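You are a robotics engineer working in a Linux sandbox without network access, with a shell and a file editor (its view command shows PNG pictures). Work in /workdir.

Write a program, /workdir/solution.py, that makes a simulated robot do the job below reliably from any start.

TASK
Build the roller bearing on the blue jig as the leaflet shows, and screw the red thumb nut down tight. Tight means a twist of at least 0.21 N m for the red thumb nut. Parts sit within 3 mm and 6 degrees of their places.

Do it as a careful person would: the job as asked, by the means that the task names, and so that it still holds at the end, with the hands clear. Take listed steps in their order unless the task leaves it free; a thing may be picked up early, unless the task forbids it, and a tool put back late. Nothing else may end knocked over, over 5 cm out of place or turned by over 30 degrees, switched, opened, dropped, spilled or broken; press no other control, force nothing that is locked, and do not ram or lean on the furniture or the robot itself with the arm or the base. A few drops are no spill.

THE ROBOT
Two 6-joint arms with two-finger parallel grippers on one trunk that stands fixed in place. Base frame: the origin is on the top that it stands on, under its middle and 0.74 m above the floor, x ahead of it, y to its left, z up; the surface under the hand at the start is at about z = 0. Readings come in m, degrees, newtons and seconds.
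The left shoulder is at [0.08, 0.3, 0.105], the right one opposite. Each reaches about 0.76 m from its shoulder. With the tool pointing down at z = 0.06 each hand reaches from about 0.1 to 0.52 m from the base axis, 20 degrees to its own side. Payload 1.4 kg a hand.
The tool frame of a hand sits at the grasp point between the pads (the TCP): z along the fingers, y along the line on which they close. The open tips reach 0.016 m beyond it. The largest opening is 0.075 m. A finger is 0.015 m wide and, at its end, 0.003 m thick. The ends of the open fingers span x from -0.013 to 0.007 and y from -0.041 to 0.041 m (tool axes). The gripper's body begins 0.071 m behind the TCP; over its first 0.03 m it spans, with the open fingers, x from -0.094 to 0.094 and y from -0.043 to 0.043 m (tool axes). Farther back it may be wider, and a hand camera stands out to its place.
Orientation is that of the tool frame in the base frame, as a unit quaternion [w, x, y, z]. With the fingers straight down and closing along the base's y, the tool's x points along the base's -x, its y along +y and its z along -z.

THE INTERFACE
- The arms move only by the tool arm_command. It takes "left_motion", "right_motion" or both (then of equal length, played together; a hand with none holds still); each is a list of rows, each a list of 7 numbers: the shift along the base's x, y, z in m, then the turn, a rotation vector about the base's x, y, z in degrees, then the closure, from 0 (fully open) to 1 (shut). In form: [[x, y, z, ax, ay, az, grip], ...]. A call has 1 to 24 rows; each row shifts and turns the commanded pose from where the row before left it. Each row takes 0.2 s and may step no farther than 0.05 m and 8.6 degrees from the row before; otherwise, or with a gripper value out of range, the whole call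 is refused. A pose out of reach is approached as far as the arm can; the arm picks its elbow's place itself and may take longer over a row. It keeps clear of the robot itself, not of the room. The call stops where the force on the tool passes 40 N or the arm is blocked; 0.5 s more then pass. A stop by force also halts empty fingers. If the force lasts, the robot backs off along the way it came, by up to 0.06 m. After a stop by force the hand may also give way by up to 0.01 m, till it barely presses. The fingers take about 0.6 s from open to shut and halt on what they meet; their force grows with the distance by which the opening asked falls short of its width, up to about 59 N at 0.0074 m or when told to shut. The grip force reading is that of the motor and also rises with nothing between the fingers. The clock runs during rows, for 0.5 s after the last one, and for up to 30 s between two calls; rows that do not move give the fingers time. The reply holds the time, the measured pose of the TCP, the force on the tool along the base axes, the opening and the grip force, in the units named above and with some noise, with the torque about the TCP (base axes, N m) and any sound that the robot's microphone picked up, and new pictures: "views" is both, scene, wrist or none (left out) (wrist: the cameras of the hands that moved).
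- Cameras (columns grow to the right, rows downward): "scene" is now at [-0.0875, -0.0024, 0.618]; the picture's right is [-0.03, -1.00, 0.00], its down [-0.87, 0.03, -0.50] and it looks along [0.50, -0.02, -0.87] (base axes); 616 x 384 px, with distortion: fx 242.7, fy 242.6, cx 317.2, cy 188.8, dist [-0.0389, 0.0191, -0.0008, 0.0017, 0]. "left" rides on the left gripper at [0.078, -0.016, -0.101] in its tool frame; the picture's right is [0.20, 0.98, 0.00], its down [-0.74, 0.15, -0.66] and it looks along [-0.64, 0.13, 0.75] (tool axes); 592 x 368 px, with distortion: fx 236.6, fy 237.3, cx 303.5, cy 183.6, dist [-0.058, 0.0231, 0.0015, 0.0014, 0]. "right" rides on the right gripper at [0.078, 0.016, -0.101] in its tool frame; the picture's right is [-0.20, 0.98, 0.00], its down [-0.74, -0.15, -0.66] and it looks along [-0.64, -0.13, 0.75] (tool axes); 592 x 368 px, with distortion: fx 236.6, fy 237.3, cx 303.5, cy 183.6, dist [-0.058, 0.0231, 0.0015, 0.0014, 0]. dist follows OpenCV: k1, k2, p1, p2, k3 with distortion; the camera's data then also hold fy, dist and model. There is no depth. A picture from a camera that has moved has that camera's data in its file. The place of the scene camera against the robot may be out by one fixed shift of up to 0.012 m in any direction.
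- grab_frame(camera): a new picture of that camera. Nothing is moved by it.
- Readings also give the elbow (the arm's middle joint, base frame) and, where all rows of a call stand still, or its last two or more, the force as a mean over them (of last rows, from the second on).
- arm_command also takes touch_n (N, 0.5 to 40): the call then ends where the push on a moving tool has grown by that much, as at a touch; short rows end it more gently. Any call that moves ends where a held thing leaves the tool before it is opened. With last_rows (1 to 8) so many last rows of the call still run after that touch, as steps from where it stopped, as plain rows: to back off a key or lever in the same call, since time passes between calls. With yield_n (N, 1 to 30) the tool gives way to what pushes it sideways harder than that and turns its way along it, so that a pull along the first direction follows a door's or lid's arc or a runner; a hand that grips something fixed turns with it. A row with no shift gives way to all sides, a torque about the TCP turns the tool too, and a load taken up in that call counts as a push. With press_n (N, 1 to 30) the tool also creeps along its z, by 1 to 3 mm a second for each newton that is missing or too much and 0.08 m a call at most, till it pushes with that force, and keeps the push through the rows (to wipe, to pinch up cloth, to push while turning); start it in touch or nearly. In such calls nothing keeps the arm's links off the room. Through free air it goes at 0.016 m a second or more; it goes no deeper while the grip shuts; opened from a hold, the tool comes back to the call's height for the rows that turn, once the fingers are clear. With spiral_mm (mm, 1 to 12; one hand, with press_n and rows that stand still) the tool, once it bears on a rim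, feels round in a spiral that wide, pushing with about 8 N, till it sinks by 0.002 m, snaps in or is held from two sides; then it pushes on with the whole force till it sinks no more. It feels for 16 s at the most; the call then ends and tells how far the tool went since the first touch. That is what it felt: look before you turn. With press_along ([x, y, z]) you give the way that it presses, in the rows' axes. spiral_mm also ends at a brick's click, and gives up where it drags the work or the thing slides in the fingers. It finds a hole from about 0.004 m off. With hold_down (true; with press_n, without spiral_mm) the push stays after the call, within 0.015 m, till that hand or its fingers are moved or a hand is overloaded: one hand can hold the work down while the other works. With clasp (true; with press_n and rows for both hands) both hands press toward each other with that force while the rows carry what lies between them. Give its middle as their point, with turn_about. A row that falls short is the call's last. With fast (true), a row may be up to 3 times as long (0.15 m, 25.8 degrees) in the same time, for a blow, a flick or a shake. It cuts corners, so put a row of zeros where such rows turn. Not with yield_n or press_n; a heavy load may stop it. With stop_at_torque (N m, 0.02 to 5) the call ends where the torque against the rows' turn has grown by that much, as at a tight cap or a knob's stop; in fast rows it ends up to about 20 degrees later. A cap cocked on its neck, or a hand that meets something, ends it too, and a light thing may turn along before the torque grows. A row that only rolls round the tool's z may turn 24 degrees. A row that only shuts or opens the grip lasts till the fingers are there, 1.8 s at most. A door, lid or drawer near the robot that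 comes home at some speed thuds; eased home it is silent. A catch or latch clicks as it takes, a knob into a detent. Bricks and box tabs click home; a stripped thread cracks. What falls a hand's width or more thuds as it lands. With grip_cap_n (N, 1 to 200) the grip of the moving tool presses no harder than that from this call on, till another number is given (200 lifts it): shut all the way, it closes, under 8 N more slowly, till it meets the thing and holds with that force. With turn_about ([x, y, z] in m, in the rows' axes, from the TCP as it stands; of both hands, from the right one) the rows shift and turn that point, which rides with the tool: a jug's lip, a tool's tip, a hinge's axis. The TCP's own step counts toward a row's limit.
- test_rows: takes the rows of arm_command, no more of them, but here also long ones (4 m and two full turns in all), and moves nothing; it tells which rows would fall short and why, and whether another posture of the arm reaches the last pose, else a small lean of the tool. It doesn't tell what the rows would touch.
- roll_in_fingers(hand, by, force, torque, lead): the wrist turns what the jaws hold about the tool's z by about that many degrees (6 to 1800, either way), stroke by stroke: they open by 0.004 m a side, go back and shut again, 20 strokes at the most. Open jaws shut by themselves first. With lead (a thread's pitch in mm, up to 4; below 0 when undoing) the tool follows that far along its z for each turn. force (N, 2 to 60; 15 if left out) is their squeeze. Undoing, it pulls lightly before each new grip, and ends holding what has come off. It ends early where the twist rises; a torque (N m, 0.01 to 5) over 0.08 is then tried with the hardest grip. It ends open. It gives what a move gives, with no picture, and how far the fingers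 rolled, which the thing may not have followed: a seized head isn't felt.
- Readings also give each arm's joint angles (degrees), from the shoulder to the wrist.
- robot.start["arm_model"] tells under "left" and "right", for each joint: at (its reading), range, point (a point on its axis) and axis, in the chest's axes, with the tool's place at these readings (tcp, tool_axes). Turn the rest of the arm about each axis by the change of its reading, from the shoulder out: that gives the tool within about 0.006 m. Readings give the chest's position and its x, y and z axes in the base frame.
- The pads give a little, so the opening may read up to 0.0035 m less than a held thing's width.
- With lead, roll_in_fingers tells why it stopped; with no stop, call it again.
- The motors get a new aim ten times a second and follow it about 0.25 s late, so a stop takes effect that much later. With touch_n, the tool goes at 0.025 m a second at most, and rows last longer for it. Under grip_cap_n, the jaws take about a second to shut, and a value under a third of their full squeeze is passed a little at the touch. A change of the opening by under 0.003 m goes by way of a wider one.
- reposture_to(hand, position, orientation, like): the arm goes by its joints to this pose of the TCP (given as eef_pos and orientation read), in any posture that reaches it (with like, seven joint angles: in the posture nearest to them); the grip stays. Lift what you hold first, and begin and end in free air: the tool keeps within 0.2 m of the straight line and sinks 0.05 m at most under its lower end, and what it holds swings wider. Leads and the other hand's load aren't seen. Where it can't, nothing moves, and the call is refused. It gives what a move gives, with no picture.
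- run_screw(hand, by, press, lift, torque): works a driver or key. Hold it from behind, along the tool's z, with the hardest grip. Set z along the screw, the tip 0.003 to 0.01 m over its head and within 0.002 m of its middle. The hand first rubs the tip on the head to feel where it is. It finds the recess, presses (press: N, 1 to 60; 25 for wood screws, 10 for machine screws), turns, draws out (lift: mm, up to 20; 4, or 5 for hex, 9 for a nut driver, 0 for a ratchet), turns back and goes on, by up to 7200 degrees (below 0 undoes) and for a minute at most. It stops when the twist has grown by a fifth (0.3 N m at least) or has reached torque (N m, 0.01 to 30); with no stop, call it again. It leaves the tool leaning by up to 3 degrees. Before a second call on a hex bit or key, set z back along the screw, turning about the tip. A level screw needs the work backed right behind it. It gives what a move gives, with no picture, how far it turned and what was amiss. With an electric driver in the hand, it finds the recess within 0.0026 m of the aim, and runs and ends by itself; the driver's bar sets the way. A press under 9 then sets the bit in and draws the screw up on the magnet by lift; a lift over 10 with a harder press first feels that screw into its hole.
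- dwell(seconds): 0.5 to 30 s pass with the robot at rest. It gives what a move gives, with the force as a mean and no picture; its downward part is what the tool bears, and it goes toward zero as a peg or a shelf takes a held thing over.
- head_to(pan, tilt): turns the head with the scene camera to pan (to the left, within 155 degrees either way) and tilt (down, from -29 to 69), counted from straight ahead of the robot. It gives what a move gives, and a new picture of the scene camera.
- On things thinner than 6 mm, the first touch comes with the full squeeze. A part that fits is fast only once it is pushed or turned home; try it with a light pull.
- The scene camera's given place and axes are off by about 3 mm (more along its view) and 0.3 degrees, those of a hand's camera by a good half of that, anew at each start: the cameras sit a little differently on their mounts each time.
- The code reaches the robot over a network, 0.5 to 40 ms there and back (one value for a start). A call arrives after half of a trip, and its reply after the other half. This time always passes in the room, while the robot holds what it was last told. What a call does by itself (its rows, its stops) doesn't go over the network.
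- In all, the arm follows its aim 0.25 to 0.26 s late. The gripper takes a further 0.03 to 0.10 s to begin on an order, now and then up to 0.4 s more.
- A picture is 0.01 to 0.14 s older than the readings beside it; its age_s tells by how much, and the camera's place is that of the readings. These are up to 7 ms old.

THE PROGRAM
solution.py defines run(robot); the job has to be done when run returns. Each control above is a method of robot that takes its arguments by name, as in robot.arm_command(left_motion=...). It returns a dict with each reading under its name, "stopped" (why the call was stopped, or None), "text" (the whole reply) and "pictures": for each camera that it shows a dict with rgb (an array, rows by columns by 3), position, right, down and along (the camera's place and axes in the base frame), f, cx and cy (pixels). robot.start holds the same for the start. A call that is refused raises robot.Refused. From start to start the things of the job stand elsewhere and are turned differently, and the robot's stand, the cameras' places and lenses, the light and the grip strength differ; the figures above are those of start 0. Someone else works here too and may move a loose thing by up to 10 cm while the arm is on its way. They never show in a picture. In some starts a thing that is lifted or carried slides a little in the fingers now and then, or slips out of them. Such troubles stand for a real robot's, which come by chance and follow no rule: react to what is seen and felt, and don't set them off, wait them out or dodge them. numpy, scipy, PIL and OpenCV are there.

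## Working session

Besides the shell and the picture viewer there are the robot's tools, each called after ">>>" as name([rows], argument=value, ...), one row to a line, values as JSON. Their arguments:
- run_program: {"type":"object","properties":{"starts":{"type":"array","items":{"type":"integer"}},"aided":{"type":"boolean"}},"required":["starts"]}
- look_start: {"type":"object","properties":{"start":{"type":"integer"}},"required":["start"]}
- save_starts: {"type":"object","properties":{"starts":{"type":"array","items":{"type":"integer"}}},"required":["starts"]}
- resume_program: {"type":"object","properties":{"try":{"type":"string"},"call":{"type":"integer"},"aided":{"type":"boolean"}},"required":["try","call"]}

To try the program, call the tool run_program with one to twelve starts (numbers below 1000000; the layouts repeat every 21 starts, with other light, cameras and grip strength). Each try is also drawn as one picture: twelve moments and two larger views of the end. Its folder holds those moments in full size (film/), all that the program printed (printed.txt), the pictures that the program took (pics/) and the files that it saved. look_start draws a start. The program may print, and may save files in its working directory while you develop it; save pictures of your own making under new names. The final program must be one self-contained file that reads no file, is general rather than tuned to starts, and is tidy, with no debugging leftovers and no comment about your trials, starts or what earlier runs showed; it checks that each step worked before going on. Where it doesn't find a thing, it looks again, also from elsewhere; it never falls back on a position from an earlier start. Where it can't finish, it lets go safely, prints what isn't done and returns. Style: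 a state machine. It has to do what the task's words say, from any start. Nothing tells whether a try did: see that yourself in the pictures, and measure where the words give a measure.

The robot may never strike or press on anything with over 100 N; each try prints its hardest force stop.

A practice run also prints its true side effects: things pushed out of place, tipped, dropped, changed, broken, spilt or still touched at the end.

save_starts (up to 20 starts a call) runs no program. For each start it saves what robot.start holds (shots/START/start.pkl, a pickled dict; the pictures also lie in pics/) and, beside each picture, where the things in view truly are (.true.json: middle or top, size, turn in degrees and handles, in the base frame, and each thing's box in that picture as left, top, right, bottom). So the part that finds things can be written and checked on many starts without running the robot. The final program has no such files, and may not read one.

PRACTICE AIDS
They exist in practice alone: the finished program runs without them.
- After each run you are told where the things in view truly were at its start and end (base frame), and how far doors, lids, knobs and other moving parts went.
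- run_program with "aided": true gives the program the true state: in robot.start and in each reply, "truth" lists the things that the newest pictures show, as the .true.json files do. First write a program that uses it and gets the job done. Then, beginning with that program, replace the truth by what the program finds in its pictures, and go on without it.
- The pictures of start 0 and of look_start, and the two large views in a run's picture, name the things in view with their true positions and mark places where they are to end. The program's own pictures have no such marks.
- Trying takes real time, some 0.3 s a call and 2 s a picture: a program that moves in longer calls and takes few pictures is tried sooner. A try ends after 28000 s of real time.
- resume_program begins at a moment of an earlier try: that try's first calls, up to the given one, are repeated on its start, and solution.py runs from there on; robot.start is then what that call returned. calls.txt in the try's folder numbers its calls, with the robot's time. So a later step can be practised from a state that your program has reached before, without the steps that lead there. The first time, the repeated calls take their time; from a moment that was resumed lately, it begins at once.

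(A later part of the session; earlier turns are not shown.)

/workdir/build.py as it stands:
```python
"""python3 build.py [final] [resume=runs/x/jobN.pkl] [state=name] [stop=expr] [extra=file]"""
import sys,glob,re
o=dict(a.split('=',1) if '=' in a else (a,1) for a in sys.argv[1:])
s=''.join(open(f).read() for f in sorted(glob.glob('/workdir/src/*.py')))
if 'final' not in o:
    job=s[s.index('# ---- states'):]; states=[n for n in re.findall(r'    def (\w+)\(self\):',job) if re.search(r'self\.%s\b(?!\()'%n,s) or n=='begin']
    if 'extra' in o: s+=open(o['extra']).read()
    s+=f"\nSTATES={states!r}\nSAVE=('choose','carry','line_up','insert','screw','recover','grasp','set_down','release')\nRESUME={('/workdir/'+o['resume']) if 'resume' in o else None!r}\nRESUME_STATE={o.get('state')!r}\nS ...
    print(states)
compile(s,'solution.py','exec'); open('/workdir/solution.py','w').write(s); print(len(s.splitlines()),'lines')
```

```bash
cd /workdir && python3 build.py
```

```text
['begin', 'survey', 'choose', 'approach', 'grasp', 'set_down', 'carry', 'entry', 'line_up', 'insert', 'release', 'screw', 'recover', 'give_up']
2033 lines
```

>>> run_program(starts=[1,9], aided=true)

```text
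start 1: the program ran to its end; ended at 500 s after 190 calls; force stops 0; side effects: rb roller is still touched; picture: runs/011_start1/film.png
truly, at the start (base frame, m): bearing roller middle [0.2, -0.022, 0.013], turned 37.0 degrees; bearing roller middle [0.229, 0.047, 0.013], turned 94.0 degrees; bearing roller middle [0.439, -0.025, 0.013], turned 6.0 degrees; bearing roller middle [0.551, -0.164, 0.013], turned 70.0 degrees; bearing roller middle [0.398, -0.084, 0.013], turned 27.0 degrees; bearing roller middle [0.108, 0.003, 0.013], turned 28.0 degrees; bearing roller middle [0.115, 0.147, 0.013], turned -97.0 degrees; bearing roller middle [0.411, -0.265, 0.013], turned -48.0 degrees; bearing roller middle [0.24, -0.23, 0.013], turned 154.0 degrees; bearing roller middle [0.297, 0.017, 0.013], turned -137.0 degrees; bearing roller middle [0.158, -0.03, 0.013], turned 67.0 degrees; bearing roller middle [0.402, -0.215, 0.013], turned -143.0 degrees; ribbed inner ring middle [0.194, 0.2, 0.016], turned -9.0 degrees; brass cage middle [0.35, 0.315, 0.013], turned -83.0 degrees; wide outer ring middle [0.374, 0.475, 0.018], turned 77.0 degrees; thin angle ring middle [0.221, 0.383, 0.007], turned 82.0 degrees
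truly, at the end (base frame, m): bearing roller middle [0.351, 0.138, 0.03], turned 113.0 degrees; bearing roller middle [0.356, 0.12, 0.03], turned 109.0 degrees; bearing roller middle [0.301, 0.152, 0.03], turned 36.0 degrees; bearing roller middle [0.338, 0.108, 0.068], turned 116.0 degrees; bearing roller middle [0.398, -0.084, 0.013], turned 27.0 degrees; bearing roller middle [0.287, 0.103, 0.03], turned -19.0 degrees; bearing roller middle [0.283, 0.121, 0.03], turned 173.0 degrees; bearing roller middle [0.32, 0.157, 0.03], turned -32.0 degrees; bearing roller middle [0.318, 0.083, 0.03], turned 66.0 degrees; bearing roller middle [0.341, 0.033, 0.007], turned 177.0 degrees; ribbed inner ring middle [0.32, 0.12, 0.028], turned 36.0 degrees; brass cage middle [0.319, 0.121, 0.025], turned -121.0 degrees; wide outer ring middle [0.374, 0.475, 0.018], turned 77.0 degrees; thin angle ring middle [0.221, 0.383, 0.007], turned 82.0 degrees; clamp disc middle [0.446, 0.068, 0.005], turned 135.0 degrees; red thumb nut middle [0.47, -0.191, 0.008], turned -141.0 degrees
Setback: the roller did not go in
calls 190 built 10

start 9: the program ran to its end; ended at 535 s after 178 calls; force stops 0; side effects: rb roller is still touched; picture: runs/011_start9/film.png
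truly, at the start (base frame, m): bearing roller middle [0.436, 0.072, 0.013], turned 25.0 degrees; bearing roller middle [0.429, -0.04, 0.013], turned 17.0 degrees; bearing roller middle [0.221, 0.192, 0.013], turned 67.0 degrees; bearing roller middle [0.093, 0.085, 0.013], turned -73.0 degrees; bearing roller middle [0.232, 0.137, 0.013], turned 2.0 degrees; bearing roller middle [0.123, -0.019, 0.013], turned -156.0 degrees; bearing roller middle [0.329, -0.122, 0.013], turned 87.0 degrees; bearing roller middle [0.227, 0.345, 0.013], turned -75.0 degrees; bearing roller middle [0.497, -0.001, 0.013], turned 150.0 degrees; bearing roller middle [0.462, -0.108, 0.013], turned -21.0 degrees; bearing roller middle [0.195, -0.023, 0.013], turned -145.0 degrees; bearing roller middle [0.182, 0.103, 0.013], turned -52.0 degrees; ribbed inner ring middle [0.437, 0.187, 0.016], turned 146.0 degrees; brass cage middle [0.322, 0.441, 0.013], turned 86.0 degrees; wide outer ring middle [0.046, 0.493, 0.018], turned 62.0 degrees; thin angle ring middle [0.437, 0.349, 0.007], turned 1.0 degrees
truly, at the end (base frame, m): bearing roller middle [0.436, 0.072, 0.013], turned 25.0 degrees; bearing roller middle [0.351, 0.239, 0.03], turned 167.0 degrees; bearing roller middle [0.221, 0.192, 0.013], turned 67.0 degrees; bearing roller middle [0.32, 0.184, 0.03], turned -73.0 degrees; bearing roller middle [0.232, 0.137, 0.013], turned 2.0 degrees; bearing roller middle [0.282, 0.22, 0.03], turned -126.0 degrees; bearing roller middle [0.329, -0.122, 0.013], turned 87.0 degrees; bearing roller middle [0.302, 0.253, 0.051], turned -16.0 degrees; bearing roller middle [0.288, 0.202, 0.03], turned 179.0 degrees; bearing roller middle [0.462, -0.108, 0.013], turned -21.0 degrees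; bearing roller middle [0.357, 0.22, 0.03], turned -69.0 degrees; bearing roller middle [0.32, 0.257, 0.03], turned 70.0 degrees; ribbed inner ring middle [0.32, 0.22, 0.028], turned -123.0 degrees; brass cage middle [0.319, 0.22, 0.025], turned 30.0 degrees; wide outer ring middle [0.046, 0.493, 0.018], turned 62.0 degrees; thin angle ring middle [0.437, 0.349, 0.007], turned 1.0 degrees
Setback: the roller did not go in
calls 178 built 8
```

```bash
cd /workdir && cut -c1-230 runs/011_start1/trace.txt | awk 'NR<=150' | grep -v "fit sight" | sed -n '18,125p'
```

```text
[  9   29.1]     arm_command left 9 p [ 210.5 -110.9  132.4] w 74.8 F [-0.4, -0.2, -1.3] T 0.06 3.2s
[  9   29.1]       miss [-0.12  0.29  0.56 -0.64 -0.24  0.01] mm [-1.41 -0.71 -4.13]
[  9   29.1]       fit check_mount <lambda> sup 0.89 n 55 d [-1.08 -1.73 -0.09] [-0.05 -0.03  0.13]
[  9   29.1]       look bias [-0.01  0.02 -0.15] [ 0.03 -0.02 -0.01]
[ 10   33.4]     arm_command left 17 p [202.9 -26.3 111.9] w 74.8 F [-0.6, 3.0, -1.3] T -0.02 4.7s
[ 10   33.4]       miss [ 0.37 -0.38  0.39  0.16 -0.36  0.  ] mm [0.37 2.66 0.87]
[ 10   33.4]       fit check_mount <lambda> sup 0.82 n 51 d [-1.02 -1.75 -0.18] [-0.05 -0.    0.11]
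[ 10   33.4]       look bias [ 0.13 -0.02  0.5 ] [-0.1  -0.01  0.07]
[ 11   36.5]     arm_command left 11 p [325.2  28.  104. ] w 74.8 F [-0.9, 0.0, 0.8] T 0.05 5.0s
[ 11   36.5]       miss [ 0.38  0.12 -0.31  0.23  0.04  0.12] mm [2.12 1.61 0.56]
[ 11   36.5]       fit check_mount <lambda> sup 0.98 n 61 d [-1.06 -1.74 -0.1 ] [-0.04 -0.03  0.13]
[ 11   36.5]       look bias [0.33 0.03 1.18] [-0.13 -0.16  0.01]
[ 12   39.3]     arm_command left 10 p [304.9 234.4 115.6] w 74.8 F [0.5, -0.1, 0.5] T 0.01 4.5s
[ 12   39.3]       miss [-0.12  0.25  0.19 -0.44  0.03 -0.15] mm [ 0.57 -0.84 -1.38]
[ 12   39.3]       fit check_mount <lambda> sup 0.65 n 40 d [-0.91 -1.78 -0.23] [-0.07 -0.    0.15]
[ 12   39.3]       look bias [ 0.06 -0.19  0.06] [ 0.03 -0.02 -0.06]
[ 13   42.0]     arm_command left 9 p [372.6 245.   91.6] w 74.8 F [-1.1, 0.1, -1.2] T -0.01 3.9s
[ 13   42.0]       miss [ 0.14  0.02  0.4  -0.01 -0.2   0.35] mm [-1.6   0.39 -1.85]
[ 13   42.0]       fit check_mount <lambda> sup 0.97 n 60 d [-1.05 -1.76 -0.08] [-0.09 -0.01  0.15]
[ 13   42.0]       look bias [0.54 0.4  1.59] [-0.05 -0.28  0.11]
[ 13   42.0] == choose 0 [('out', 374, 473), ('cla', 446, 66), ('inn', 193, 199), ('ang', 220, 383), ('cag', 351, 315), ('thu', 468, -194), ('rol', 228, 45), ('rol', 114, 146), ('rol', 297, 15), ('rol', 157, -32), ('rol', 396, -86
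[ 13   42.0]    move ('left', 'inner ring', array([192.51, 198.51,   0.  ]), 'pitch 0', 'cost 0.03', 'q', array([-45.06, -13.61,  38.7 ,  67.15,  -0.4 ,  32.39]), 'spot', None) cpu 0.4
[ 13   42.0] == approach 0
[ 14   56.0]     arm_command left 9 p [188.9 204.9  75.8] w 74.8 F [1.5, 0.9, -0.3] T -0.06 10.7s
[ 14   56.0]       miss [ 0.44  0.06 -0.59  0.81  0.07  0.68] mm [1.04 1.58 2.59]
[ 14   56.0]       look bias [ 0.14  0.81 -0.79] [0.23 0.12 0.24]
[ 14   56.0]       fit fit_part inner_ring_shape sup 0.83 n 90 d [0.66 0.36 0.41] [0.19 0.25 0.  ]
[ 14   56.0] == grasp 0
[ 15   60.0]     arm_command left 13 p [193.  195.1  27.3] w 74.8 F [-1.2, -0.2, 0.9] T 0.01 3.1s
[ 15   60.0]       miss [-0.32  0.04 -0.14  0.13 -0.04 -0.48] mm [-0.89 -1.05  0.44]
[ 16   61.5]     arm_command left 5 p [193.9 196.7  26.1] w 74.8 F [0.1, -1.2, 0.2] T -0.01 1.4s
[ 16   61.5]       miss [-0.25  0.04  0.17 -0.11 -0.04 -0.06] mm [-1.02 -0.23 -0.79]
[ 17   62.9]     arm_command left 1 p [194.  196.5  26.1] w 57.4 F [-1.7, -0.1, 0.1] T 0.02 3.8s
[ 17   62.9]       look bias [-0.24  0.51 -0.56] [0.11 0.14 0.06]
[ 17   62.9]       fit grasp inner_ring_shape sup 0.73 n 62 d [ 0.64 -0.23  0.37] [0.05 0.13 0.  ]
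[ 17   62.9]       held [-0.89  0.7  26.31] [  0.08  -0.18 -57.3 ] vs plan [-0.85  0.62 -1.69]
[ 18   65.8]     arm_command left 11 p [194.3 196.7  81. ] w 57.4 F [1.1, -0.4, -3.2] T -0.02 3.6s
[ 18   65.8]       miss [-0.05  0.07  0.07 -0.17 -0.    0.19] mm [ 0.26 -0.31 -0.56]
[ 18   65.8] == carry 0
[ 19   68.2]     arm_command left 9 p [322.9 119.3 116.2] w 57.4 F [-1.0, 1.4, -2.8] T 0.0 4.9s
[ 19   68.2]       miss [ 0.23  0.12 -0.11 -0.17  0.06  0.09] mm [ 1.83  0.56 -0.37]
[ 19   68.2]       look bias [ 0.23 -0.24  0.65] [-0.11 -0.12  0.09]
[ 19   68.2]       fit watch_held inner_ring_shape sup 0.55 n 47 d [ 0.23 -0.28  0.31] [-0.38 -0.6  -0.  ]
[ 19   68.2] == line_up 0
[ 19   68.2] == entry 0
[ 19   68.2] == entry 0
[ 19   68.2] == entry 0
[ 20   70.8]     arm_command left 9 p [319.9 117.3  86.9] w 57.4 F [1.6, -0.7, -3.6] T -0.01 4.2s
[ 20   70.8]       miss [-0.    0.51 -0.12 -0.14  0.05 -0.08] mm [ 0.85 -0.51 -2.31]
[ 20   70.8]       look bias [ 0.03 -0.13  0.4 ] [-0.03 -0.05  0.06]
[ 20   70.8]       fit watch_held inner_ring_shape sup 0.58 n 49 d [ 0.03 -0.1   0.52] [ 0.1   0.02 -0.  ]
[ 20   70.8] == entry 0
[ 20   70.8]       swung [0.79 0.12 0.13] part-goal [ 0.73 -1.02  4.02] tilt [-0.75  0.46] q [-34.65  18.78   1.09  68.73  -0.39  -1.83]
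[ 20   70.8] == entry 0
[ 21   72.9]     arm_command left 7 p [319.2 118.5  87. ] w 57.4 F [1.4, -0.7, -2.5] T 0.01 3.8s
[ 21   72.9]       trim [ 0  0  0 -1  1  0] miss [-0.02 -0.07  0.07  0.08  0.15 -0.05]
[ 21   72.9]       look bias [-0.01  0.02  0.23] [-0.03  0.01  0.03]
[ 21   72.9]       fit watch_held inner_ring_shape sup 0.56 n 47 d [ 0.06 -0.11  0.47] [ 0.08  0.02 -0.  ]
[ 21   72.9] == entry 0
[ 21   72.9]       swung [ 0.79 -0.18 -0.11] part-goal [0.02 0.43 4.21] tilt [-0.68  0.14] q [-34.7   18.71   1.16  68.93  -0.08  -1.87]
[ 21   72.9] == entry 0
[ 22   75.0]     arm_command left 7 p [320.4 117.1  86.7] w 57.4 F [2.3, -1.3, -2.5] T 0.0 3.7s
[ 22   75.0]       trim [ 0  0  0 -1  1  0] miss [-0.   -0.01  0.01 -0.21 -0.04  0.  ]
[ 22   75.0]       look bias [ 0.01 -0.09  0.23] [-0.06  0.01  0.09]
[ 22   75.0]       fit watch_held inner_ring_shape sup 0.58 n 49 d [-0.04 -0.11  0.52] [ 0.16  0.08 -0.  ]
[ 22   75.0] == entry 0
[ 22   75.0]       swung [0.81 0.22 0.07] part-goal [ 1.26 -1.15  4.03] tilt [-0.93  0.53] q [-34.71  18.7    1.17  68.54  -0.24  -1.81]
[ 22   75.0] == entry 0
[ 23   77.2]     arm_command left 7 p [319.3 118.   87. ] w 57.4 F [1.6, -0.1, -2.3] T -0.02 3.8s
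[ 23   77.2]       trim [ 0  0  0 -1  1  0] miss [ 0.   -0.03  0.03  0.06 -0.07  0.  ]
[ 23   77.2]       look bias [-0.03 -0.1   0.16] [-0.04  0.02  0.07]
[ 23   77.2]       fit watch_held inner_ring_shape sup 0.57 n 48 d [-0.09 -0.07  0.57] [ 0.14  0.11 -0.  ]
[ 23   77.2] == entry 0
[ 23   77.2]       swung [ 0.79 -0.09  0.07] part-goal [ 0.05 -0.31  4.18] tilt [-0.7   0.36] q [-34.69  18.68   1.2   68.82  -0.23  -1.8 ]
[ 23   77.2] == entry 0
[ 24   79.2]     arm_command left 7 p [319.2 118.9  87.1] w 57.4 F [1.0, -0.7, -2.5] T 0.01 3.6s
[ 24   79.2]       trim [ 0  0  0 -1  1  0] miss [0.   0.   0.   0.25 0.17 0.  ]
[ 24   79.2] == insert 0
[ 24   79.2] == entry 0
[ 24   79.2]       swung [ 1.18 -0.31 -0.17] part-goal [-0.05  0.73  6.32] tilt [-0.71  0.08] q [-34.7   18.68   1.19  68.98   0.01  -1.8 ]
[ 25   81.8]     arm_command left 10 p [318.9 118.   71.4] w 57.4 F [-0.1, 0.3, -2.5] T -0.02 4.4s
[ 25   81.8]       miss [ 0.04 -0.21  0.14 -0.17  0.11 -0.29] mm [0.29 0.17 0.42]
[ 26   84.0]     arm_command left 8 p [318.8 117.7  38.6] w 57.4 F [0.4, 0.3, -0.5] T 0.03 3.0s
[ 26   84.0]       miss [-0.03 -0.53  0.09 -0.02  0.   -0.  ] mm [ 0.09 -0.23  2.41]
[ 26   84.0] == release 0
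[ 27   84.7]     arm_command left 1 p [319.  117.7  38.6] w 57.4 F [0.1, 0.3, -0.6] T 0.02 1.1s
[ 27   84.7]       miss [-0.    0.    0.   -0.02  0.03  0.  ] mm [ 0.13  0.01 -0.02]
[ 28   85.6]     arm_command left 1 p [319.3 117.5  38.6] w 63.3 F [0.6, -0.6, 1.0] T -0.04 0.9s
[ 29   89.0]     arm_command left 14 p [319.3 118.7 107.5] w 63.3 F [1.1, -0.4, 0.0] T -0.03 4.0s
[ 29   89.0]       miss [ 0.08  0.07  0.14 -0.09  0.03  0.06] mm [ 0.13  0.59 -0.93]
[ 29   89.0]       look bias [0.05 0.34 0.3 ] [ 0.05 -0.05  0.03]
[ 29   89.0]       fit watch_built inner_ring_shape sup 0.94 n 48 d [-0.33  0.04  0.01] [-0.01 -0.01  0.  ]
[ 29   89.0] == choose 1
[ 29   89.0]    built [('inn', array([-0.33,  0.04]), -30.0)] jig [319.39 118.9    0.  ] 0.0
[ 29   89.0]    move ('left', 'cage', array([351.2 , 315.31,   0.  ]), 'pitch 0', 'cost 0.00', 'q', array([ 3.72, 20.66, -0.13, 68.37, -0.35, -0.76]), 'spot', None) cpu 0.3
[ 29   89.0] == approach 1
[ 30   91.9]     arm_command left 9 p [380.2 321.9  79.1] w 74.8 F [-0.2, 0.4, -1.0] T 0.02 3.7s
[ 30   91.9]       miss [ 0.29 -0.39  0.96 -0.23  0.08  0.07] mm [-3.5  1.7 -1.6]
[ 30   91.9]       look bias [ 0.  0. -0.] [ 0. -0.  0.]
```

View /workdir/runs/011_start1/film.png

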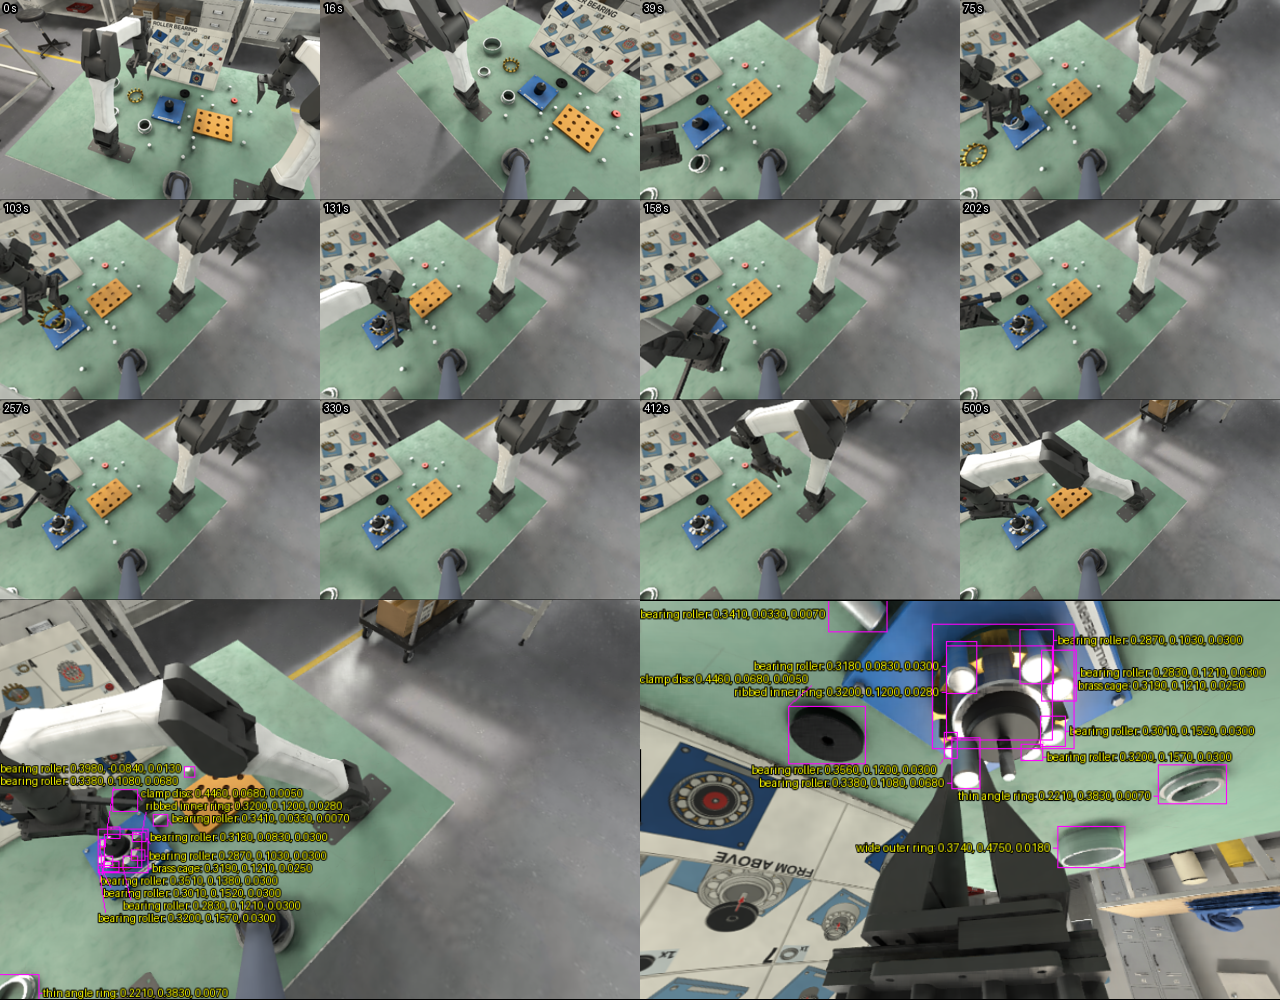

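```bash
cd /workdir && f=runs/011_start1/trace.txt; grep -v "== entry" $f | grep -E "move|PRINT|== choose" | cut -c1-215 | tail -12; grep -v "== entry" $f | tail -62 | cut -c1-200
```

```text
[144  369.6]    move ('right', 'roller', array([ 238.4 , -232.18,    0.  ]), 'pitch 0', 'cost 0.36', 'q', array([19.73, -7.5 , 30.26, 67.24,  0.  ,  4.73]), 'spot', None) cpu 0.7
[154  411.9] == choose 9
[154  411.9]    move ('right', 'roller', array([ 400.47, -217.65,    0.  ]), 'pitch 0', 'cost 0.23', 'q', array([ 12.85,  26.88, -11.13,  71.49,   1.85,  -3.85]), 'spot', None) cpu 0.4
[155  414.9] == choose 9
[155  414.9]    move ('right', 'roller', array([ 391.83, -193.75,    0.  ]), 'pitch 0', 'cost 0.23', 'q', array([ 16.54,  26.43, -10.46,  71.27,   1.85,  -0.15]), 'spot', None) cpu 0.4
[167  442.5] == choose 10
[167  442.5]    move ('right', 'roller', array([ 549.88, -166.99,    0.  ]), 'pitch 22', 'cost 0.72', 'q', array([ 13.73,  46.21, -42.26,  64.06,  12.77, -30.76]), 'spot', array([0.2 , 0.02, 0.  ])) cpu 1.1
[168  447.3] == choose 10
[168  447.3]    move ('right', 'roller', array([ 543.09, -145.32,    0.  ]), 'pitch 30', 'cost 0.94', 'q', array([ 18.1 ,  33.26, -18.03,  41.86,   0.01,   1.32]), 'spot', array([0.2 , 0.02, 0.  ])) cpu 0.9
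[178  471.2] == choose 10
[178  471.2]    move ('right', 'roller', array([195.31,  16.95,   0.  ]), 'pitch 15', 'cost 1.88', 'q', array([67.07, 10.88, 10.13, 51.05, -0.2 ,  5.5 ]), 'spot', None) cpu 0.4
[190  499.5] PRINT Setback: the roller did not go in
[180  477.0]     arm_command right 13 p [193.    8.5  39.7] w 32.0 F [-0.6, 1.0, 1.4] T 0.0 3.8s
[180  477.0]       miss [-0.07 -0.48  0.38 -0.06  0.1  -0.3 ] mm [-0.25 -1.36  0.92]
[181  478.6]     arm_command right 5 p [194.   10.   39.3] w 32.0 F [0.2, -1.2, -0.1] T 0.02 1.6s
[181  478.6]       miss [-0.07 -0.09  0.12 -0.07 -0.    0.07] mm [ 0.21 -0.37  0.  ]
[182  479.5]     arm_command right 1 p [194.1  10.   39.3] w 13.6 F [-0.1, 0.2, 0.1] T -0.04 2.6s
[182  479.5]       fit sight tray_shape sup 0.81 n 42 d [-0.4   1.4  -0.61] [ 0.44  0.07 -0.09]
[182  479.5]       fit sight jig_shape sup 0.09 n 4 d [ 0.12 -0.    0.31] [-0.15 -0.04  0.13]
[182  479.5]       look bias [ 0.15 -0.64 -0.25] [-0.16 -0.06  0.06]
[182  479.5]       fit grasp roller_shape sup 1.00 n 8 d [ 0.52  1.22 -0.28] [-0.08  0.07  0.  ]
[182  479.5]       held [ 3.41  0.16 34.08] [-14.93  -0.03 -55.32] vs plan [-2.44  0.15  1.49]
[183  482.4]     arm_command right 11 p [195.7   7.1  93.8] w 13.6 F [-0.1, 0.9, -0.7] T 0.0 4.1s
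[183  482.4]       miss [-0.16 -0.24  0.49 -0.46 -0.16  0.  ] mm [ 1.13 -0.87 -0.86]
[183  482.4] == carry 10
[184  484.9]     arm_command right 9 p [330.4 129.1 101.1] w 13.6 F [1.9, 3.2, -1.0] T 0.01 4.9s
[184  484.9]       miss [-0.16  2.45  1.03  0.83  0.12 -0.18] mm [ -1.95  -5.39 -26.49]
[184  484.9]       fit sight jig_shape sup 0.08 n 7 d [-0.06 -0.77 -2.12] [ 0.03 -0.23  0.04]
[184  484.9]       look bias [ 0.  0. -0.] [ 0. -0. -0.]
[184  484.9]       fit watch_held roller_shape sup 1.00 n 8 d [-0.27 -0.61 -0.1 ] [-1.6   0.93  0.  ]
[184  484.9]       fit watch_built inner_ring_shape sup 0.00 n 0 d [ 0.01 -0.    0.  ] [ 0.  0. -0.]
[184  484.9]       fit watch_built cage_shape sup 0.35 n 11 d [ 0.09 -0.51  0.01] [ 0.   0.  -3.5]
[184  484.9] == line_up 10
[185  487.2]     arm_command right 8 p [333.2 120.7  96.4] w 13.6 F [-2.9, -2.5, -0.5] T 0.01 4.8s
[185  487.2]       miss [ 0.13 -1.09 -0.05 -0.75  0.07  0.07] mm [0.81 3.75 9.99]
[185  487.2]       fit sight jig_shape sup 0.35 n 27 d [-1.82  1.71  0.94] [0.66 0.7  0.01]
[185  487.2]       look bias [ 0.  0. -0.] [-0.  0. -0.]
[185  487.2]       fit watch_held roller_shape sup 1.00 n 8 d [-0.17 -0.53 -0.04] [-1.28  0.74 -0.01]
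[185  487.2]       fit watch_built inner_ring_shape sup 0.00 n 0 d [0. 0. 0.] [0. 0. 0.]
[185  487.2]       fit watch_built cage_shape sup 0.12 n 3 d [-0.3   0.65  0.01] [ 0.    0.   -2.54]
[185  487.2]       swung [ 1.85  0.72 -0.34] part-goal [ 1.94  5.07 15.59] tilt [-1.24 -2.23] q [ 56.45  45.01 -41.41  65.07   2.96  -4.89]
[186  489.4]     arm_command right 7 p [332.2 117.3  96.3] w 13.6 F [0.3, 1.8, 1.5] T -0.02 4.4s
[186  489.4]       trim [ 0  0  0 -1  1  0] miss [ 0.    0.   -0.19  0.3  -0.12  0.  ]
[186  489.4]       fit sight jig_shape sup 0.35 n 28 d [-1.99  0.74  0.57] [ 0.39  0.08 -0.04]
[186  489.4]       look bias [ 0.  0. -0.] [-0.  0. -0.]
[186  489.4]       fit watch_held roller_shape sup 1.00 n 7 d [-0.13 -0.45 -0.02] [-1.1   0.63 -0.01]
[186  489.4]       fit watch_built inner_ring_shape sup 0.08 n 2 d [ 0.12 -0.01  0.  ] [-0.  0. -0.]
[186  489.4]       fit watch_built cage_shape sup 0.14 n 4 d [0.07 0.41 0.01] [ 0.    0.   -3.17]
[186  489.4]       swung [ 1.9  -0.22  0.08] part-goal [ 0.65  0.49 15.47] tilt [-1.09 -1.23] q [ 56.48  45.1  -41.7   66.1    2.5   -4.89]
[187  491.5]     arm_command right 7 p [332.  116.8  96.2] w 13.5 F [-0.3, -0.1, -0.4] T -0.01 4.6s
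[187  491.5]       trim [ 0  0  0 -1  1  0] miss [-0.02  0.    0.    0.3   0.05 -0.04]
[187  491.5]       fit sight jig_shape sup 0.38 n 31 d [-1.75  0.91  1.08] [ 0.45  0.28 -0.1 ]
[187  491.5]       look bias [ 0.  0. -0.] [-0. -0. -0.]
[187  491.5]       fit watch_held roller_shape sup 1.00 n 8 d [-0.15 -0.52 -0.03] [-1.22  0.71 -0.01]
[187  491.5]       fit watch_built inner_ring_shape sup 0.04 n 1 d [0.52 0.03 0.  ] [-0.  0. -0.]
[187  491.5]       fit watch_built cage_shape sup 0.11 n 3 d [0.04 0.36 0.01] [ 0.    0.   -2.69]
[187  491.5]       swung [ 1.94 -0.24  0.05] part-goal [ 0.53  0.5  15.74] tilt [-1.   -1.28] q [ 56.43  45.06 -41.63  66.17   2.63  -4.93]
[188  493.7]     arm_command right 7 p [332.4 117.7  97.5] w 13.6 F [-0.9, -0.8, -0.6] T -0.02 4.7s
[188  493.7]       trim [ 0  0  0 -1  1  0] miss [-0.01  0.   -0.19  0.22  0.01  0.  ]
[188  493.7]       fit sight jig_shape sup 0.35 n 29 d [-2.15  2.92  0.13] [0.63 0.27 0.02]
[188  493.7]       look bias [ 0.  0. -0.] [-0.  0. -0.]
[188  493.7]       fit watch_held roller_shape sup 1.00 n 7 d [-0.14 -0.46 -0.02] [-1.12  0.64 -0.01]
[188  493.7]       fit watch_built inner_ring_shape sup 0.04 n 1 d [0.06 0.   0.  ] [-0.  0. -0.]
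[188  493.7]       fit watch_built cage_shape sup 0.11 n 3 d [-0.07  0.46  0.01] [ 0.    0.   -2.57]
[188  493.7]       swung [ 2.   -0.13  0.01] part-goal [ 0.73  1.07 16.35] tilt [-1.03 -1.43] q [ 56.42  45.07 -41.89  66.15   2.69  -4.89]
[189  495.9]     arm_command right 7 p [332.4 117.2  98.4] w 13.6 F [0.1, 0.7, 0.3] T 0.0 4.3s
[189  495.9]       trim [ 0  0  0 -1  0  0] miss [-0.02  0.   -0.31  0.48 -0.01 -0.01]
[189  495.9] == insert 10
[189  495.9]       swung [ 2.42 -0.31  0.07] part-goal [ 0.66  0.58 19.66] tilt [-1.02 -1.39] q [ 56.4   45.11 -42.2   66.5    2.68  -4.94]
[190  499.5]     arm_command right 14 p [330.6 116.8  95.6] w 13.5 F [0.6, 0.6, 7.1] T 0.02 7.0s
[190  499.5]       miss [ 0.05 -2.14 -1.7   1.73 -0.08  0.03] mm [-0.17  0.14 25.27]
[190  499.5] PRINT Setback: the roller did not go in
[190  499.5] == recover 10
[190  499.5] end
```

```bash
cd /workdir && f=runs/011_start9/trace.txt; grep -v "== entry" $f | tail -48 | cut -c1-200
```

```text
[172  519.8]       miss [-0.47 -0.24  0.9   0.19  0.24 -0.13] mm [-4.95 -1.21 -3.19]
[172  519.8]       fit sight jig_shape sup 0.98 n 99 d [-0.06 -0.27 -0.62] [-0.11  0.21 -0.1 ]
[172  519.8]       look bias [-0.15  0.17  0.52] [ 0.03 -0.09  0.05]
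[172  519.8]       fit watch_held roller_shape sup 0.56 n 5 d [-0.08  0.1   0.17] [-0.17  0.03 -0.  ]
[172  519.8]       fit watch_built inner_ring_shape sup 0.63 n 26 d [ 0.   -0.29  0.04] [ 0.02 -0.    0.  ]
[172  519.8]       fit watch_built cage_shape sup 0.99 n 85 d [ 0.11  0.7  -0.01] [-0.01  0.   -0.27]
[172  519.8] == line_up 8
[173  523.2]     arm_command left 13 p [306.7 256.   79.9] w 13.3 F [0.8, -0.6, 0.9] T -0.02 6.2s
[173  523.2]       miss [-0.01  0.17 -0.18 -0.08  0.03  0.08] mm [1.08 0.06 0.11]
[173  523.2]       fit sight jig_shape sup 0.97 n 91 d [ 0.02  0.66 -0.33] [-0.1   0.09  0.4 ]
[173  523.2]       look bias [ 0.06 -0.57  0.31] [ 0.03 -0.08 -0.3 ]
[173  523.2]       fit watch_held roller_shape sup 0.56 n 5 d [-0.01  0.18  0.17] [-0.08  0.02 -0.  ]
[173  523.2]       fit watch_built inner_ring_shape sup 0.66 n 25 d [-0.19  0.23 -0.02] [ 0.01 -0.   -0.  ]
[173  523.2]       fit watch_built cage_shape sup 0.94 n 74 d [0.07 0.17 0.06] [-0.01 -0.01 -0.06]
[173  523.2]       swung [1.55 0.09 0.25] part-goal [ 2.04 -0.88  5.95] tilt [-1.62 -0.1 ] q [ -1.49  -6.43  30.67  61.51   1.91 -78.69]
[174  525.4]     arm_command left 7 p [305.7 256.7  79.4] w 13.2 F [1.3, 1.1, 0.0] T 0.01 4.7s
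[174  525.4]       trim [ 0  0  0 -1  1  0] miss [-0.05  0.    0.03  0.1   0.08  0.02]
[174  525.4]       fit sight jig_shape sup 0.95 n 90 d [ 0.06  1.14 -0.7 ] [0.09 0.17 0.3 ]
[174  525.4]       look bias [-0.03 -0.84  0.56] [-0.08 -0.11 -0.23]
[174  525.4]       fit watch_held roller_shape sup 0.56 n 5 d [-0.05  0.16  0.18] [-0.07  0.01 -0.  ]
[174  525.4]       fit watch_built inner_ring_shape sup 0.63 n 24 d [-0.19  0.15 -0.  ] [ 0.01  0.   -0.  ]
[174  525.4]       fit watch_built cage_shape sup 0.93 n 71 d [-0.01 -0.    0.05] [-0.01 -0.01 -0.09]
[174  525.4]       swung [ 1.53 -0.17  0.1 ] part-goal [ 0.77 -0.36  5.76] tilt [-1.41 -0.3 ] q [ -1.54  -6.41  30.7   61.7    2.24 -78.67]
[175  527.7]     arm_command left 7 p [307.5 257.3  79.5] w 13.2 F [1.0, -0.7, -0.4] T 0.01 4.6s
[175  527.7]       trim [ 0  0  0 -1  1  0] miss [ 0.   -0.04  0.01 -0.24  0.06  0.01]
[175  527.7]       fit sight jig_shape sup 0.97 n 90 d [-0.18  0.89 -0.26] [0.08 0.05 0.17]
[175  527.7]       look bias [ 0.18 -0.67  0.18] [-0.07 -0.06 -0.14]
[175  527.7]       fit watch_held roller_shape sup 0.56 n 5 d [-0.06  0.15  0.19] [-0.09  0.01 -0.01]
[175  527.7]       fit watch_built inner_ring_shape sup 0.53 n 20 d [ 0.22 -0.14  0.12] [0. 0. 0.]
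[175  527.7]       fit watch_built cage_shape sup 0.95 n 71 d [0.01 0.11 0.04] [-0.   -0.01  0.09]
[175  527.7]       swung [ 1.49  0.3  -0.09] part-goal [2.95 0.32 5.45] tilt [-1.81 -0.47] q [ -1.52  -6.47  30.71  61.29   2.4  -78.67]
[176  529.8]     arm_command left 7 p [305.8 257.1  79.2] w 13.3 F [0.9, 0.2, -1.2] T -0.01 4.5s
[176  529.8]       trim [ 0  0  0 -1  1  0] miss [-0.06  0.    0.    0.1   0.13  0.  ]
[176  529.8]       fit sight jig_shape sup 0.95 n 89 d [-0.09  0.44 -0.54] [0.01 0.21 0.13]
[176  529.8]       look bias [ 0.02 -0.32  0.45] [-0.02 -0.11 -0.1 ]
[176  529.8]       fit watch_held roller_shape sup 0.56 n 5 d [-0.09  0.14  0.2 ] [-0.08  0.01 -0.01]
[176  529.8]       fit watch_built inner_ring_shape sup 0.59 n 23 d [-0.14  0.28 -0.01] [ 0.01 -0.   -0.  ]
[176  529.8]       fit watch_built cage_shape sup 0.96 n 71 d [0.04 0.06 0.04] [-0.01 -0.01 -0.12]
[176  529.8]       swung [ 1.46 -0.15 -0.12] part-goal [0.8  0.43 5.36] tilt [-1.39 -0.56] q [ -1.6   -6.4   30.7   61.69   2.44 -78.69]
[177  531.9]     arm_command left 7 p [307.  257.4  79.2] w 13.3 F [1.3, -0.5, 0.1] T 0.01 4.4s
[177  531.9]       trim [ 0  0  0 -1  1  0] miss [ 0.    0.    0.02 -0.16  0.17  0.  ]
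[177  531.9] == insert 8
[177  531.9]       swung [ 2.05 -0.   -0.2 ] part-goal [2.14 0.7  7.5 ] tilt [-1.75 -0.61] q [ -1.55  -6.46  30.73  61.38   2.49 -78.67]
[178  534.5]     arm_command left 10 p [305.2 255.8  72.3] w 13.3 F [-0.5, 0.7, 6.9] T 0.04 6.3s
[178  534.5]       miss [-0.08 -0.93 -1.23  1.38 -0.07  0.04] mm [ 1.07 -0.57  8.94]
[178  534.5] PRINT Setback: the roller did not go in
[178  534.5] == recover 8
[178  534.5] end
```

```bash
cd /workdir && cat exp/e4.py; head -c 2500 runs/010_start1/printed.txt; echo; head -c 1500 runs/009_start1/printed.txt; for s in 1 9; do grep -E " trim " runs/011_start$s/trace.txt | sed -E 's/.*trim \[(.*)\] miss \[(.*)\]/\1 \2/' | awk '{printf "%s:%s/%s:%s  ", $4,$10,$5,$11} END {print ""}'; done
```

```text
import pickle,time
np.set_printoptions(precision=2,suppress=True,linewidth=200)
def run(robot):
    f=open('out.txt','w')
    def P(*a): print(*a,file=f)
    h='right'; a=Arm(robot,h)
    def at(az,r,z,yaw,pitch): return inverse(h,Pose(arm_base(h)*[1,1,0]+heading(az*DEG)*r+UP*z,tool_axes((az+yaw)*DEG,pitch*DEG)))
    a.fix_aim()
    q=at(-20,0.33,0.1,0,8)
    a.follow([q],rest=3)
    d=np.array([1,1,1,-1,1,1]); rng=np.random.default_rng(0)
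    D=np.array([0.4,1.1,0.8,0.75,0.75,0.65])*DEG
    for name,prof in (('A',[(-1,-1.5)]*2+[(1,-0.5),(1,0.5),(0.3,0)]),('B',[(-1,-1.5)]*2+[(1,0.4),(1,0.4),(0.3,0)]),('C',[(-1,-1.5)]*2+[(1,-1),(1,-0.5),(1,0),(1,0.4),(0.3,0)]),('D',[(-1,-1)]*1+[(1,1),(0.3,0)])):
        E=[]
        for k in range(7):
            g=q+rng.normal(0,0.15,6)*DEG
            a.send([g+d*(D*u+w*DEG) for u,w in prof]); E.append((a.q-g)*d/DEG)
        q1=a.q; a.note(robot.dwell(seconds=0.5))
        E=np.array(E[1:]); P(name,'mean',E.mean(0),'std',E.std(0),'creep',(a.q-q1)/DEG); P(E)
    f.close()

-1:0.08/1:0.15  -1:-0.21/1:-0.04  -1:0.06/1:-0.07  -1:0.25/1:0.17  -1:0.42/1:-0.04  -1:-0.23/1:-0.04  -1:0.03/1:0.02  -1:0.14/0:0.04  -1:0.02/-1:0.19  -1:-0.09/-1:-0.27  -1:0.05/-1:0.28  -1:0.01/-1:0.22  -1:-0.11/1:-0.02  -1:-0.05/0:-0.02  0:-0.04/1:-0.09  -1:0.16/1:0.11  -1:-0.07/1:-0.05  -1:0.19/0:-0.02  -1:0.04/-1:-0.1  -1:0.11/-1:-0.15  0:-0.02/-1:-0.08  -1:0.18/1:-0.04  -1:0.21/1:0.18  -1:0.03/1:0.  -1:0.01/-1:0.1  0:-0.04/-1:0.15  0:0.03/-1:-0.06  -1:0.16/0:-0.04  -1:0.16/-1:0.1  -1:0.26/-1:-0.04  -1:-0.15/0:0.03  -1:-0.08/-1:-0.05  -1:-0.01/-1:-0.  -1:0.3/1:-0.12  -1:0.3/1:0.05  -1:0.22/1:0.01  -1:0.48/0:-0.01  
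-1:-0.2/1:-0.19  -1:0.02/1:-0.1  0:-0.02/1:-0.14  0:-0.03/1:-0.11  0:-0.03/1:-0.18  -1:-0.1/-1:-0.22  -1:-0.22/-1:0.2  -1:0.03/-1:0.22  -1:0.01/-1:-0.06  -1:0.01/1:0.1  -1:-0.09/-1:0.07  -1:0.08/0:-0.01  -1:-0.09/0:0.01  -1:0.16/0:0.04  -1:-0.24/1:0.02  -1:0.21/0:-0.04  -1:0.15/1:-0.03  -1:0.15/0:-0.03  -1:-0.31/-1:0.2  -1:-0.24/-1:-0.05  -1:0.03/-1:0.04  -1:-0.25/1:-0.23  -1:0.03/1:-0.08  -1:0.1/1:0.08  -1:-0.24/1:0.06  -1:0.1/1:0.13  -1:-0.16/1:0.17  
```

```bash
cd /workdir && f=runs/011_start1/trace.txt; grep -v "== entry" $f | awk -F'[][]' '$2+0>=138 && $2+0<=167' | grep -vE "watch_held|inner_ring|trim|check_mount|tray_shape" | cut -c1-150 | sed -n '22,100p'
```

```text
[143  366.4]    move ('left', 'roller', array([397.07, -85.28,   0.  ]), 'pitch 0', 'cost 0.46', 'q', array([ -43.52,   51.93,  -52.13,   82.98,   -1.
[143  366.4] == approach 9
[144  369.6]     arm_command left 10 p [398.3 -85.4  85.9] w 32.4 F [-3.1, 2.4, -0.8] T -0.01 4.9s
[144  369.6]       miss [ 0.22  0.01  1.36 -0.96 -0.13 -0.07] mm [ 1.06  1.17 -6.08]
[144  369.6]       fit sight jig_shape sup 1.00 n 56 d [-1.26 -1.73  0.91] [-0.08  0.31 -0.08]
[144  369.6]       look bias [1.56 0.76 0.32] [-0.02 -0.19  0.1 ]
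[144  369.6]       fit fit_part roller_shape sup 0.83 n 20 d [ 1.13  0.27 -0.02] [-0.05  0.01  0.  ]
[144  369.6] == choose 9
[144  369.6]    built [('inn', array([-0.41, -0.49]), -30.0), ('cag', array([-0.93,  0.92]), -0.7)] jig [319.16 118.49   0.  ] -0.0
[144  369.6]    move ('right', 'roller', array([ 238.4 , -232.18,    0.  ]), 'pitch 0', 'cost 0.36', 'q', array([19.73, -7.5 , 30.26, 67.24,  0.  ,  4
[144  369.6] == approach 9
[145  376.3]     arm_command left 24 p [152.  611.1 150.5] w 75.2 F [0.8, 2.8, 1.3] T 0.04 7.1s
[146  377.8]     arm_command left 5 p [  9.5 580.5 153.6] w 75.2 F [-0.2, 2.3, 1.6] T -0.01 1.7s
[146  377.8]       miss [-0.4   1.42 -2.3   1.14  0.78 -0.68] mm [-0.61  4.97  3.53]
[147  383.5]     arm_command right 24 p [ 310.  -293.8  122.6] w 75.0 F [0.5, 0.0, 0.9] T 0.04 5.8s
[148  385.6]     arm_command right 8 p [ 296.1 -213.6  117.3] w 75.0 F [1.5, 0.7, 1.4] T -0.04 4.2s
[148  385.6]       miss [-0.29  0.57 -0.03 -0.22  0.3  -0.06] mm [ 0.94  0.22 -1.91]
[148  385.6]       fit sight jig_shape sup 0.76 n 22 d [-9.04 -0.17  1.48] [0.26 0.53 4.36]
[148  385.6]       look bias [ 0.41 -0.51  0.28] [ 0.04 -0.05 -0.22]
[149  389.5]     arm_command right 10 p [351.1  13.8 116.2] w 75.0 F [-0.1, 0.6, -1.0] T 0.01 5.6s
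[149  389.5]       miss [ 0.23  0.92 -0.58  0.21 -0.21  0.09] mm [ 0.2   2.36 -3.05]
[149  389.5]       fit sight jig_shape sup 0.38 n 39 d [-6.9  -1.33 15.34] [ 4.25 -5.45 -1.96]
[149  389.5]       look bias [-0.  0. -0.] [-0.  0.  0.]
[150  394.1]     arm_command right 13 p [ 249.1 -188.6  129. ] w 75.0 F [0.0, 0.7, 0.8] T 0.0 6.3s
[150  394.1]       miss [ 0.33  0.05  0.24 -0.18  0.22  0.01] mm [-1.29  1.31 -1.4 ]
[150  394.1]       fit sight jig_shape sup 0.62 n 26 d [  0.38 -11.51 -11.33] [ 0.4  -1.23  1.26]
[150  394.1]       look bias [ 0.36 -0.07  0.61] [ 0.15 -0.1  -0.19]
[151  399.4]     arm_command right 17 p [ 169.  -118.9   99.3] w 75.0 F [-0.1, 0.2, 0.9] T -0.01 6.8s
[151  399.4]       miss [ 0.33 -0.12 -0.08  0.1  -0.29 -0.02] mm [-0.46  0.08  0.41]
[151  399.4]       fit sight jig_shape sup 0.40 n 37 d [-5.83  7.12 -7.22] [-0.84  1.15 -1.1 ]
[151  399.4]       look bias [0.29 0.54 0.13] [ 0.04 -0.12  0.12]
[152  403.4]     arm_command right 11 p [229.9 131.8 135.6] w 75.0 F [-1.1, 0.9, 0.7] T 0.04 5.4s
[152  403.4]       miss [-0.17 -0.26  0.88 -0.93  0.11 -0.49] mm [ 0.68 -0.85 -1.87]
[152  403.4]       fit sight jig_shape sup 0.27 n 26 d [-11.73  -6.65  -0.04] [ 3.24 -0.46  3.84]
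[152  403.4]       look bias [ 0. -0. -0.] [ 0. -0.  0.]
[153  407.3]     arm_command right 10 p [230.   13.   95.6] w 75.0 F [-0.2, -1.0, -0.2] T 0.04 5.7s
[153  407.3]       miss [-0.03 -0.61  0.52 -0.21  0.03 -0.03] mm [-0.57 -1.25  1.32]
[153  407.3]       fit sight jig_shape sup 0.35 n 27 d [-7.4   3.7   6.45] [ 0.   -0.07  0.41]
[153  407.3]       look bias [ 1.45 -0.48 -0.28] [-0.08 -0.09 -0.1 ]
[154  411.9]     arm_command right 12 p [ 238.6 -232.8   87.6] w 31.4 F [0.9, -0.2, 0.4] T 0.0 5.9s
[154  411.9]       miss [-0.32  0.52 -0.51  0.58  0.15  0.41] mm [ 0.09 -0.29  0.73]
[154  411.9]       fit sight jig_shape sup 0.25 n 12 d [-0.05 -0.   -0.06] [-0.48  0.02  0.38]
[154  411.9]       look bias [-0.33  0.64  0.05] [ 0.15  0.05 -0.04]
[154  411.9]       fit fit_part roller_shape sup 0.00 n 0 d [0. 0. 0.] [0. 0. 0.]
[154  411.9] == choose 9
[154  411.9]    built [('inn', array([-0.41, -0.49]), -30.0), ('cag', array([-0.93,  0.92]), -0.7)] jig [314.03  97.15   0.  ] -1.0
[154  411.9]    move ('right', 'roller', array([ 400.47, -217.65,    0.  ]), 'pitch 0', 'cost 0.23', 'q', array([ 12.85,  26.88, -11.13,  71.49,   1.8
[154  411.9] == approach 9
[155  414.9]     arm_command right 8 p [ 411.7 -217.8   88.5] w 31.4 F [-1.0, -0.7, -0.5] T -0.03 4.3s
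[155  414.9]       miss [ 0.06  0.56 -0.59  0.08 -0.08  0.3 ] mm [ 1.95  0.82 -1.  ]
[155  414.9]       look bias [ 0.  0. -0.] [-0. -0. -0.]
[155  414.9]       fit fit_part roller_shape sup 0.00 n 0 d [0. 0. 0.] [0. 0. 0.]
[155  414.9] == choose 9
[155  414.9]    built [('inn', array([-0.41, -0.49]), -30.0), ('cag', array([-0.93,  0.92]), -0.7)] jig [314.03  97.15   0.  ] -1.0
[155  414.9]    move ('right', 'roller', array([ 391.83, -193.75,    0.  ]), 'pitch 0', 'cost 0.23', 'q', array([ 16.54,  26.43, -10.46,  71.27,   1.8
[155  414.9] == approach 9
[156  417.1]     arm_command right 4 p [ 399.8 -189.9   87.9] w 31.4 F [1.2, 0.4, 0.3] T 0.03 3.7s
[156  417.1]       miss [ 0.37  0.61 -0.4   0.3  -0.08 -0.03] mm [-0.32  2.06 -1.88]
[156  417.1]       fit sight jig_shape sup 0.06 n 1 d [-0.97  0.02 -0.36] [ 0.03  0.03 -0.07]
[156  417.1]       look bias [ 0.  0. -0.] [ 0.  0. -0.]
[156  417.1]       fit fit_part roller_shape sup 0.96 n 23 d [ 0.55 -1.93 -0.02] [ 0.07  0.12 -0.  ]
[156  417.1] == grasp 9
[157  420.9]     arm_command right 14 p [ 400.7 -215.3   34.1] w 31.4 F [-0.2, -0.1, 0.2] T 0.01 3.9s
[157  420.9]       miss [-0.16 -0.26  0.41  0.14 -0.08 -0.36] mm [-2.02 -2.04  0.04]
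[158  422.4]     arm_command right 5 p [ 403.  -212.5   34. ] w 31.4 F [-0.3, -0.1, -0.2] T 0.02 1.7s
[158  422.4]       miss [-0.16 -0.11  0.24 -0.25 -0.08 -0.25] mm [ 0.28 -1.4  -0.39]
[159  423.4]     arm_command right 1 p [ 402.5 -212.5   33.9] w 13.7 F [-3.0, -0.1, 0.3] T 0.01 2.8s
[159  423.4]       look bias [ 0.  0. -0.] [-0.  0.  0.]
[159  423.4]       fit grasp roller_shape sup 0.78 n 7 d [-1.93  0.24 -0.19] [-0. -0.  0.]
[159  423.4]       held [ 1.95  0.74 31.59] [ -0.12  -0.01 -57.3 ] vs plan [ 1.89  0.73 -0.41]
[160  426.2]     arm_command right 11 p [ 402.3 -213.5   88.6] w 13.7 F [0.2, 0.9, -0.2] T -0.01 4.3s
[160  426.2]       miss [ 0.01 -0.13  0.39 -0.44 -0.06 -0.01] mm [ 0.17 -0.09 -1.01]
[160  426.2] == carry 9
[161  428.8]     arm_command right 10 p [336.5  69.9 135.5] w 13.7 F [-0.3, 0.0, 0.5] T 0.0 5.7s
[161  428.8]       miss [ 0.22  0.32 -1.37  0.4   0.4  -0.35] mm [-0.71  3.44  4.02]
[161  428.8]       fit sight jig_shape sup 0.28 n 29 d [-0.28  1.15 -0.08] [ 0.19  0.41 -0.54]
[161  428.8]       look bias [-0.32 -0.53 -0.5 ] [-0.16  0.06  0.09]
[161  428.8]       fit watch_built cage_shape sup 0.02 n 2 d [0.03 0.01 0.  ] [-0.   -0.   -0.01]
[161  428.8] == line_up 9
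```

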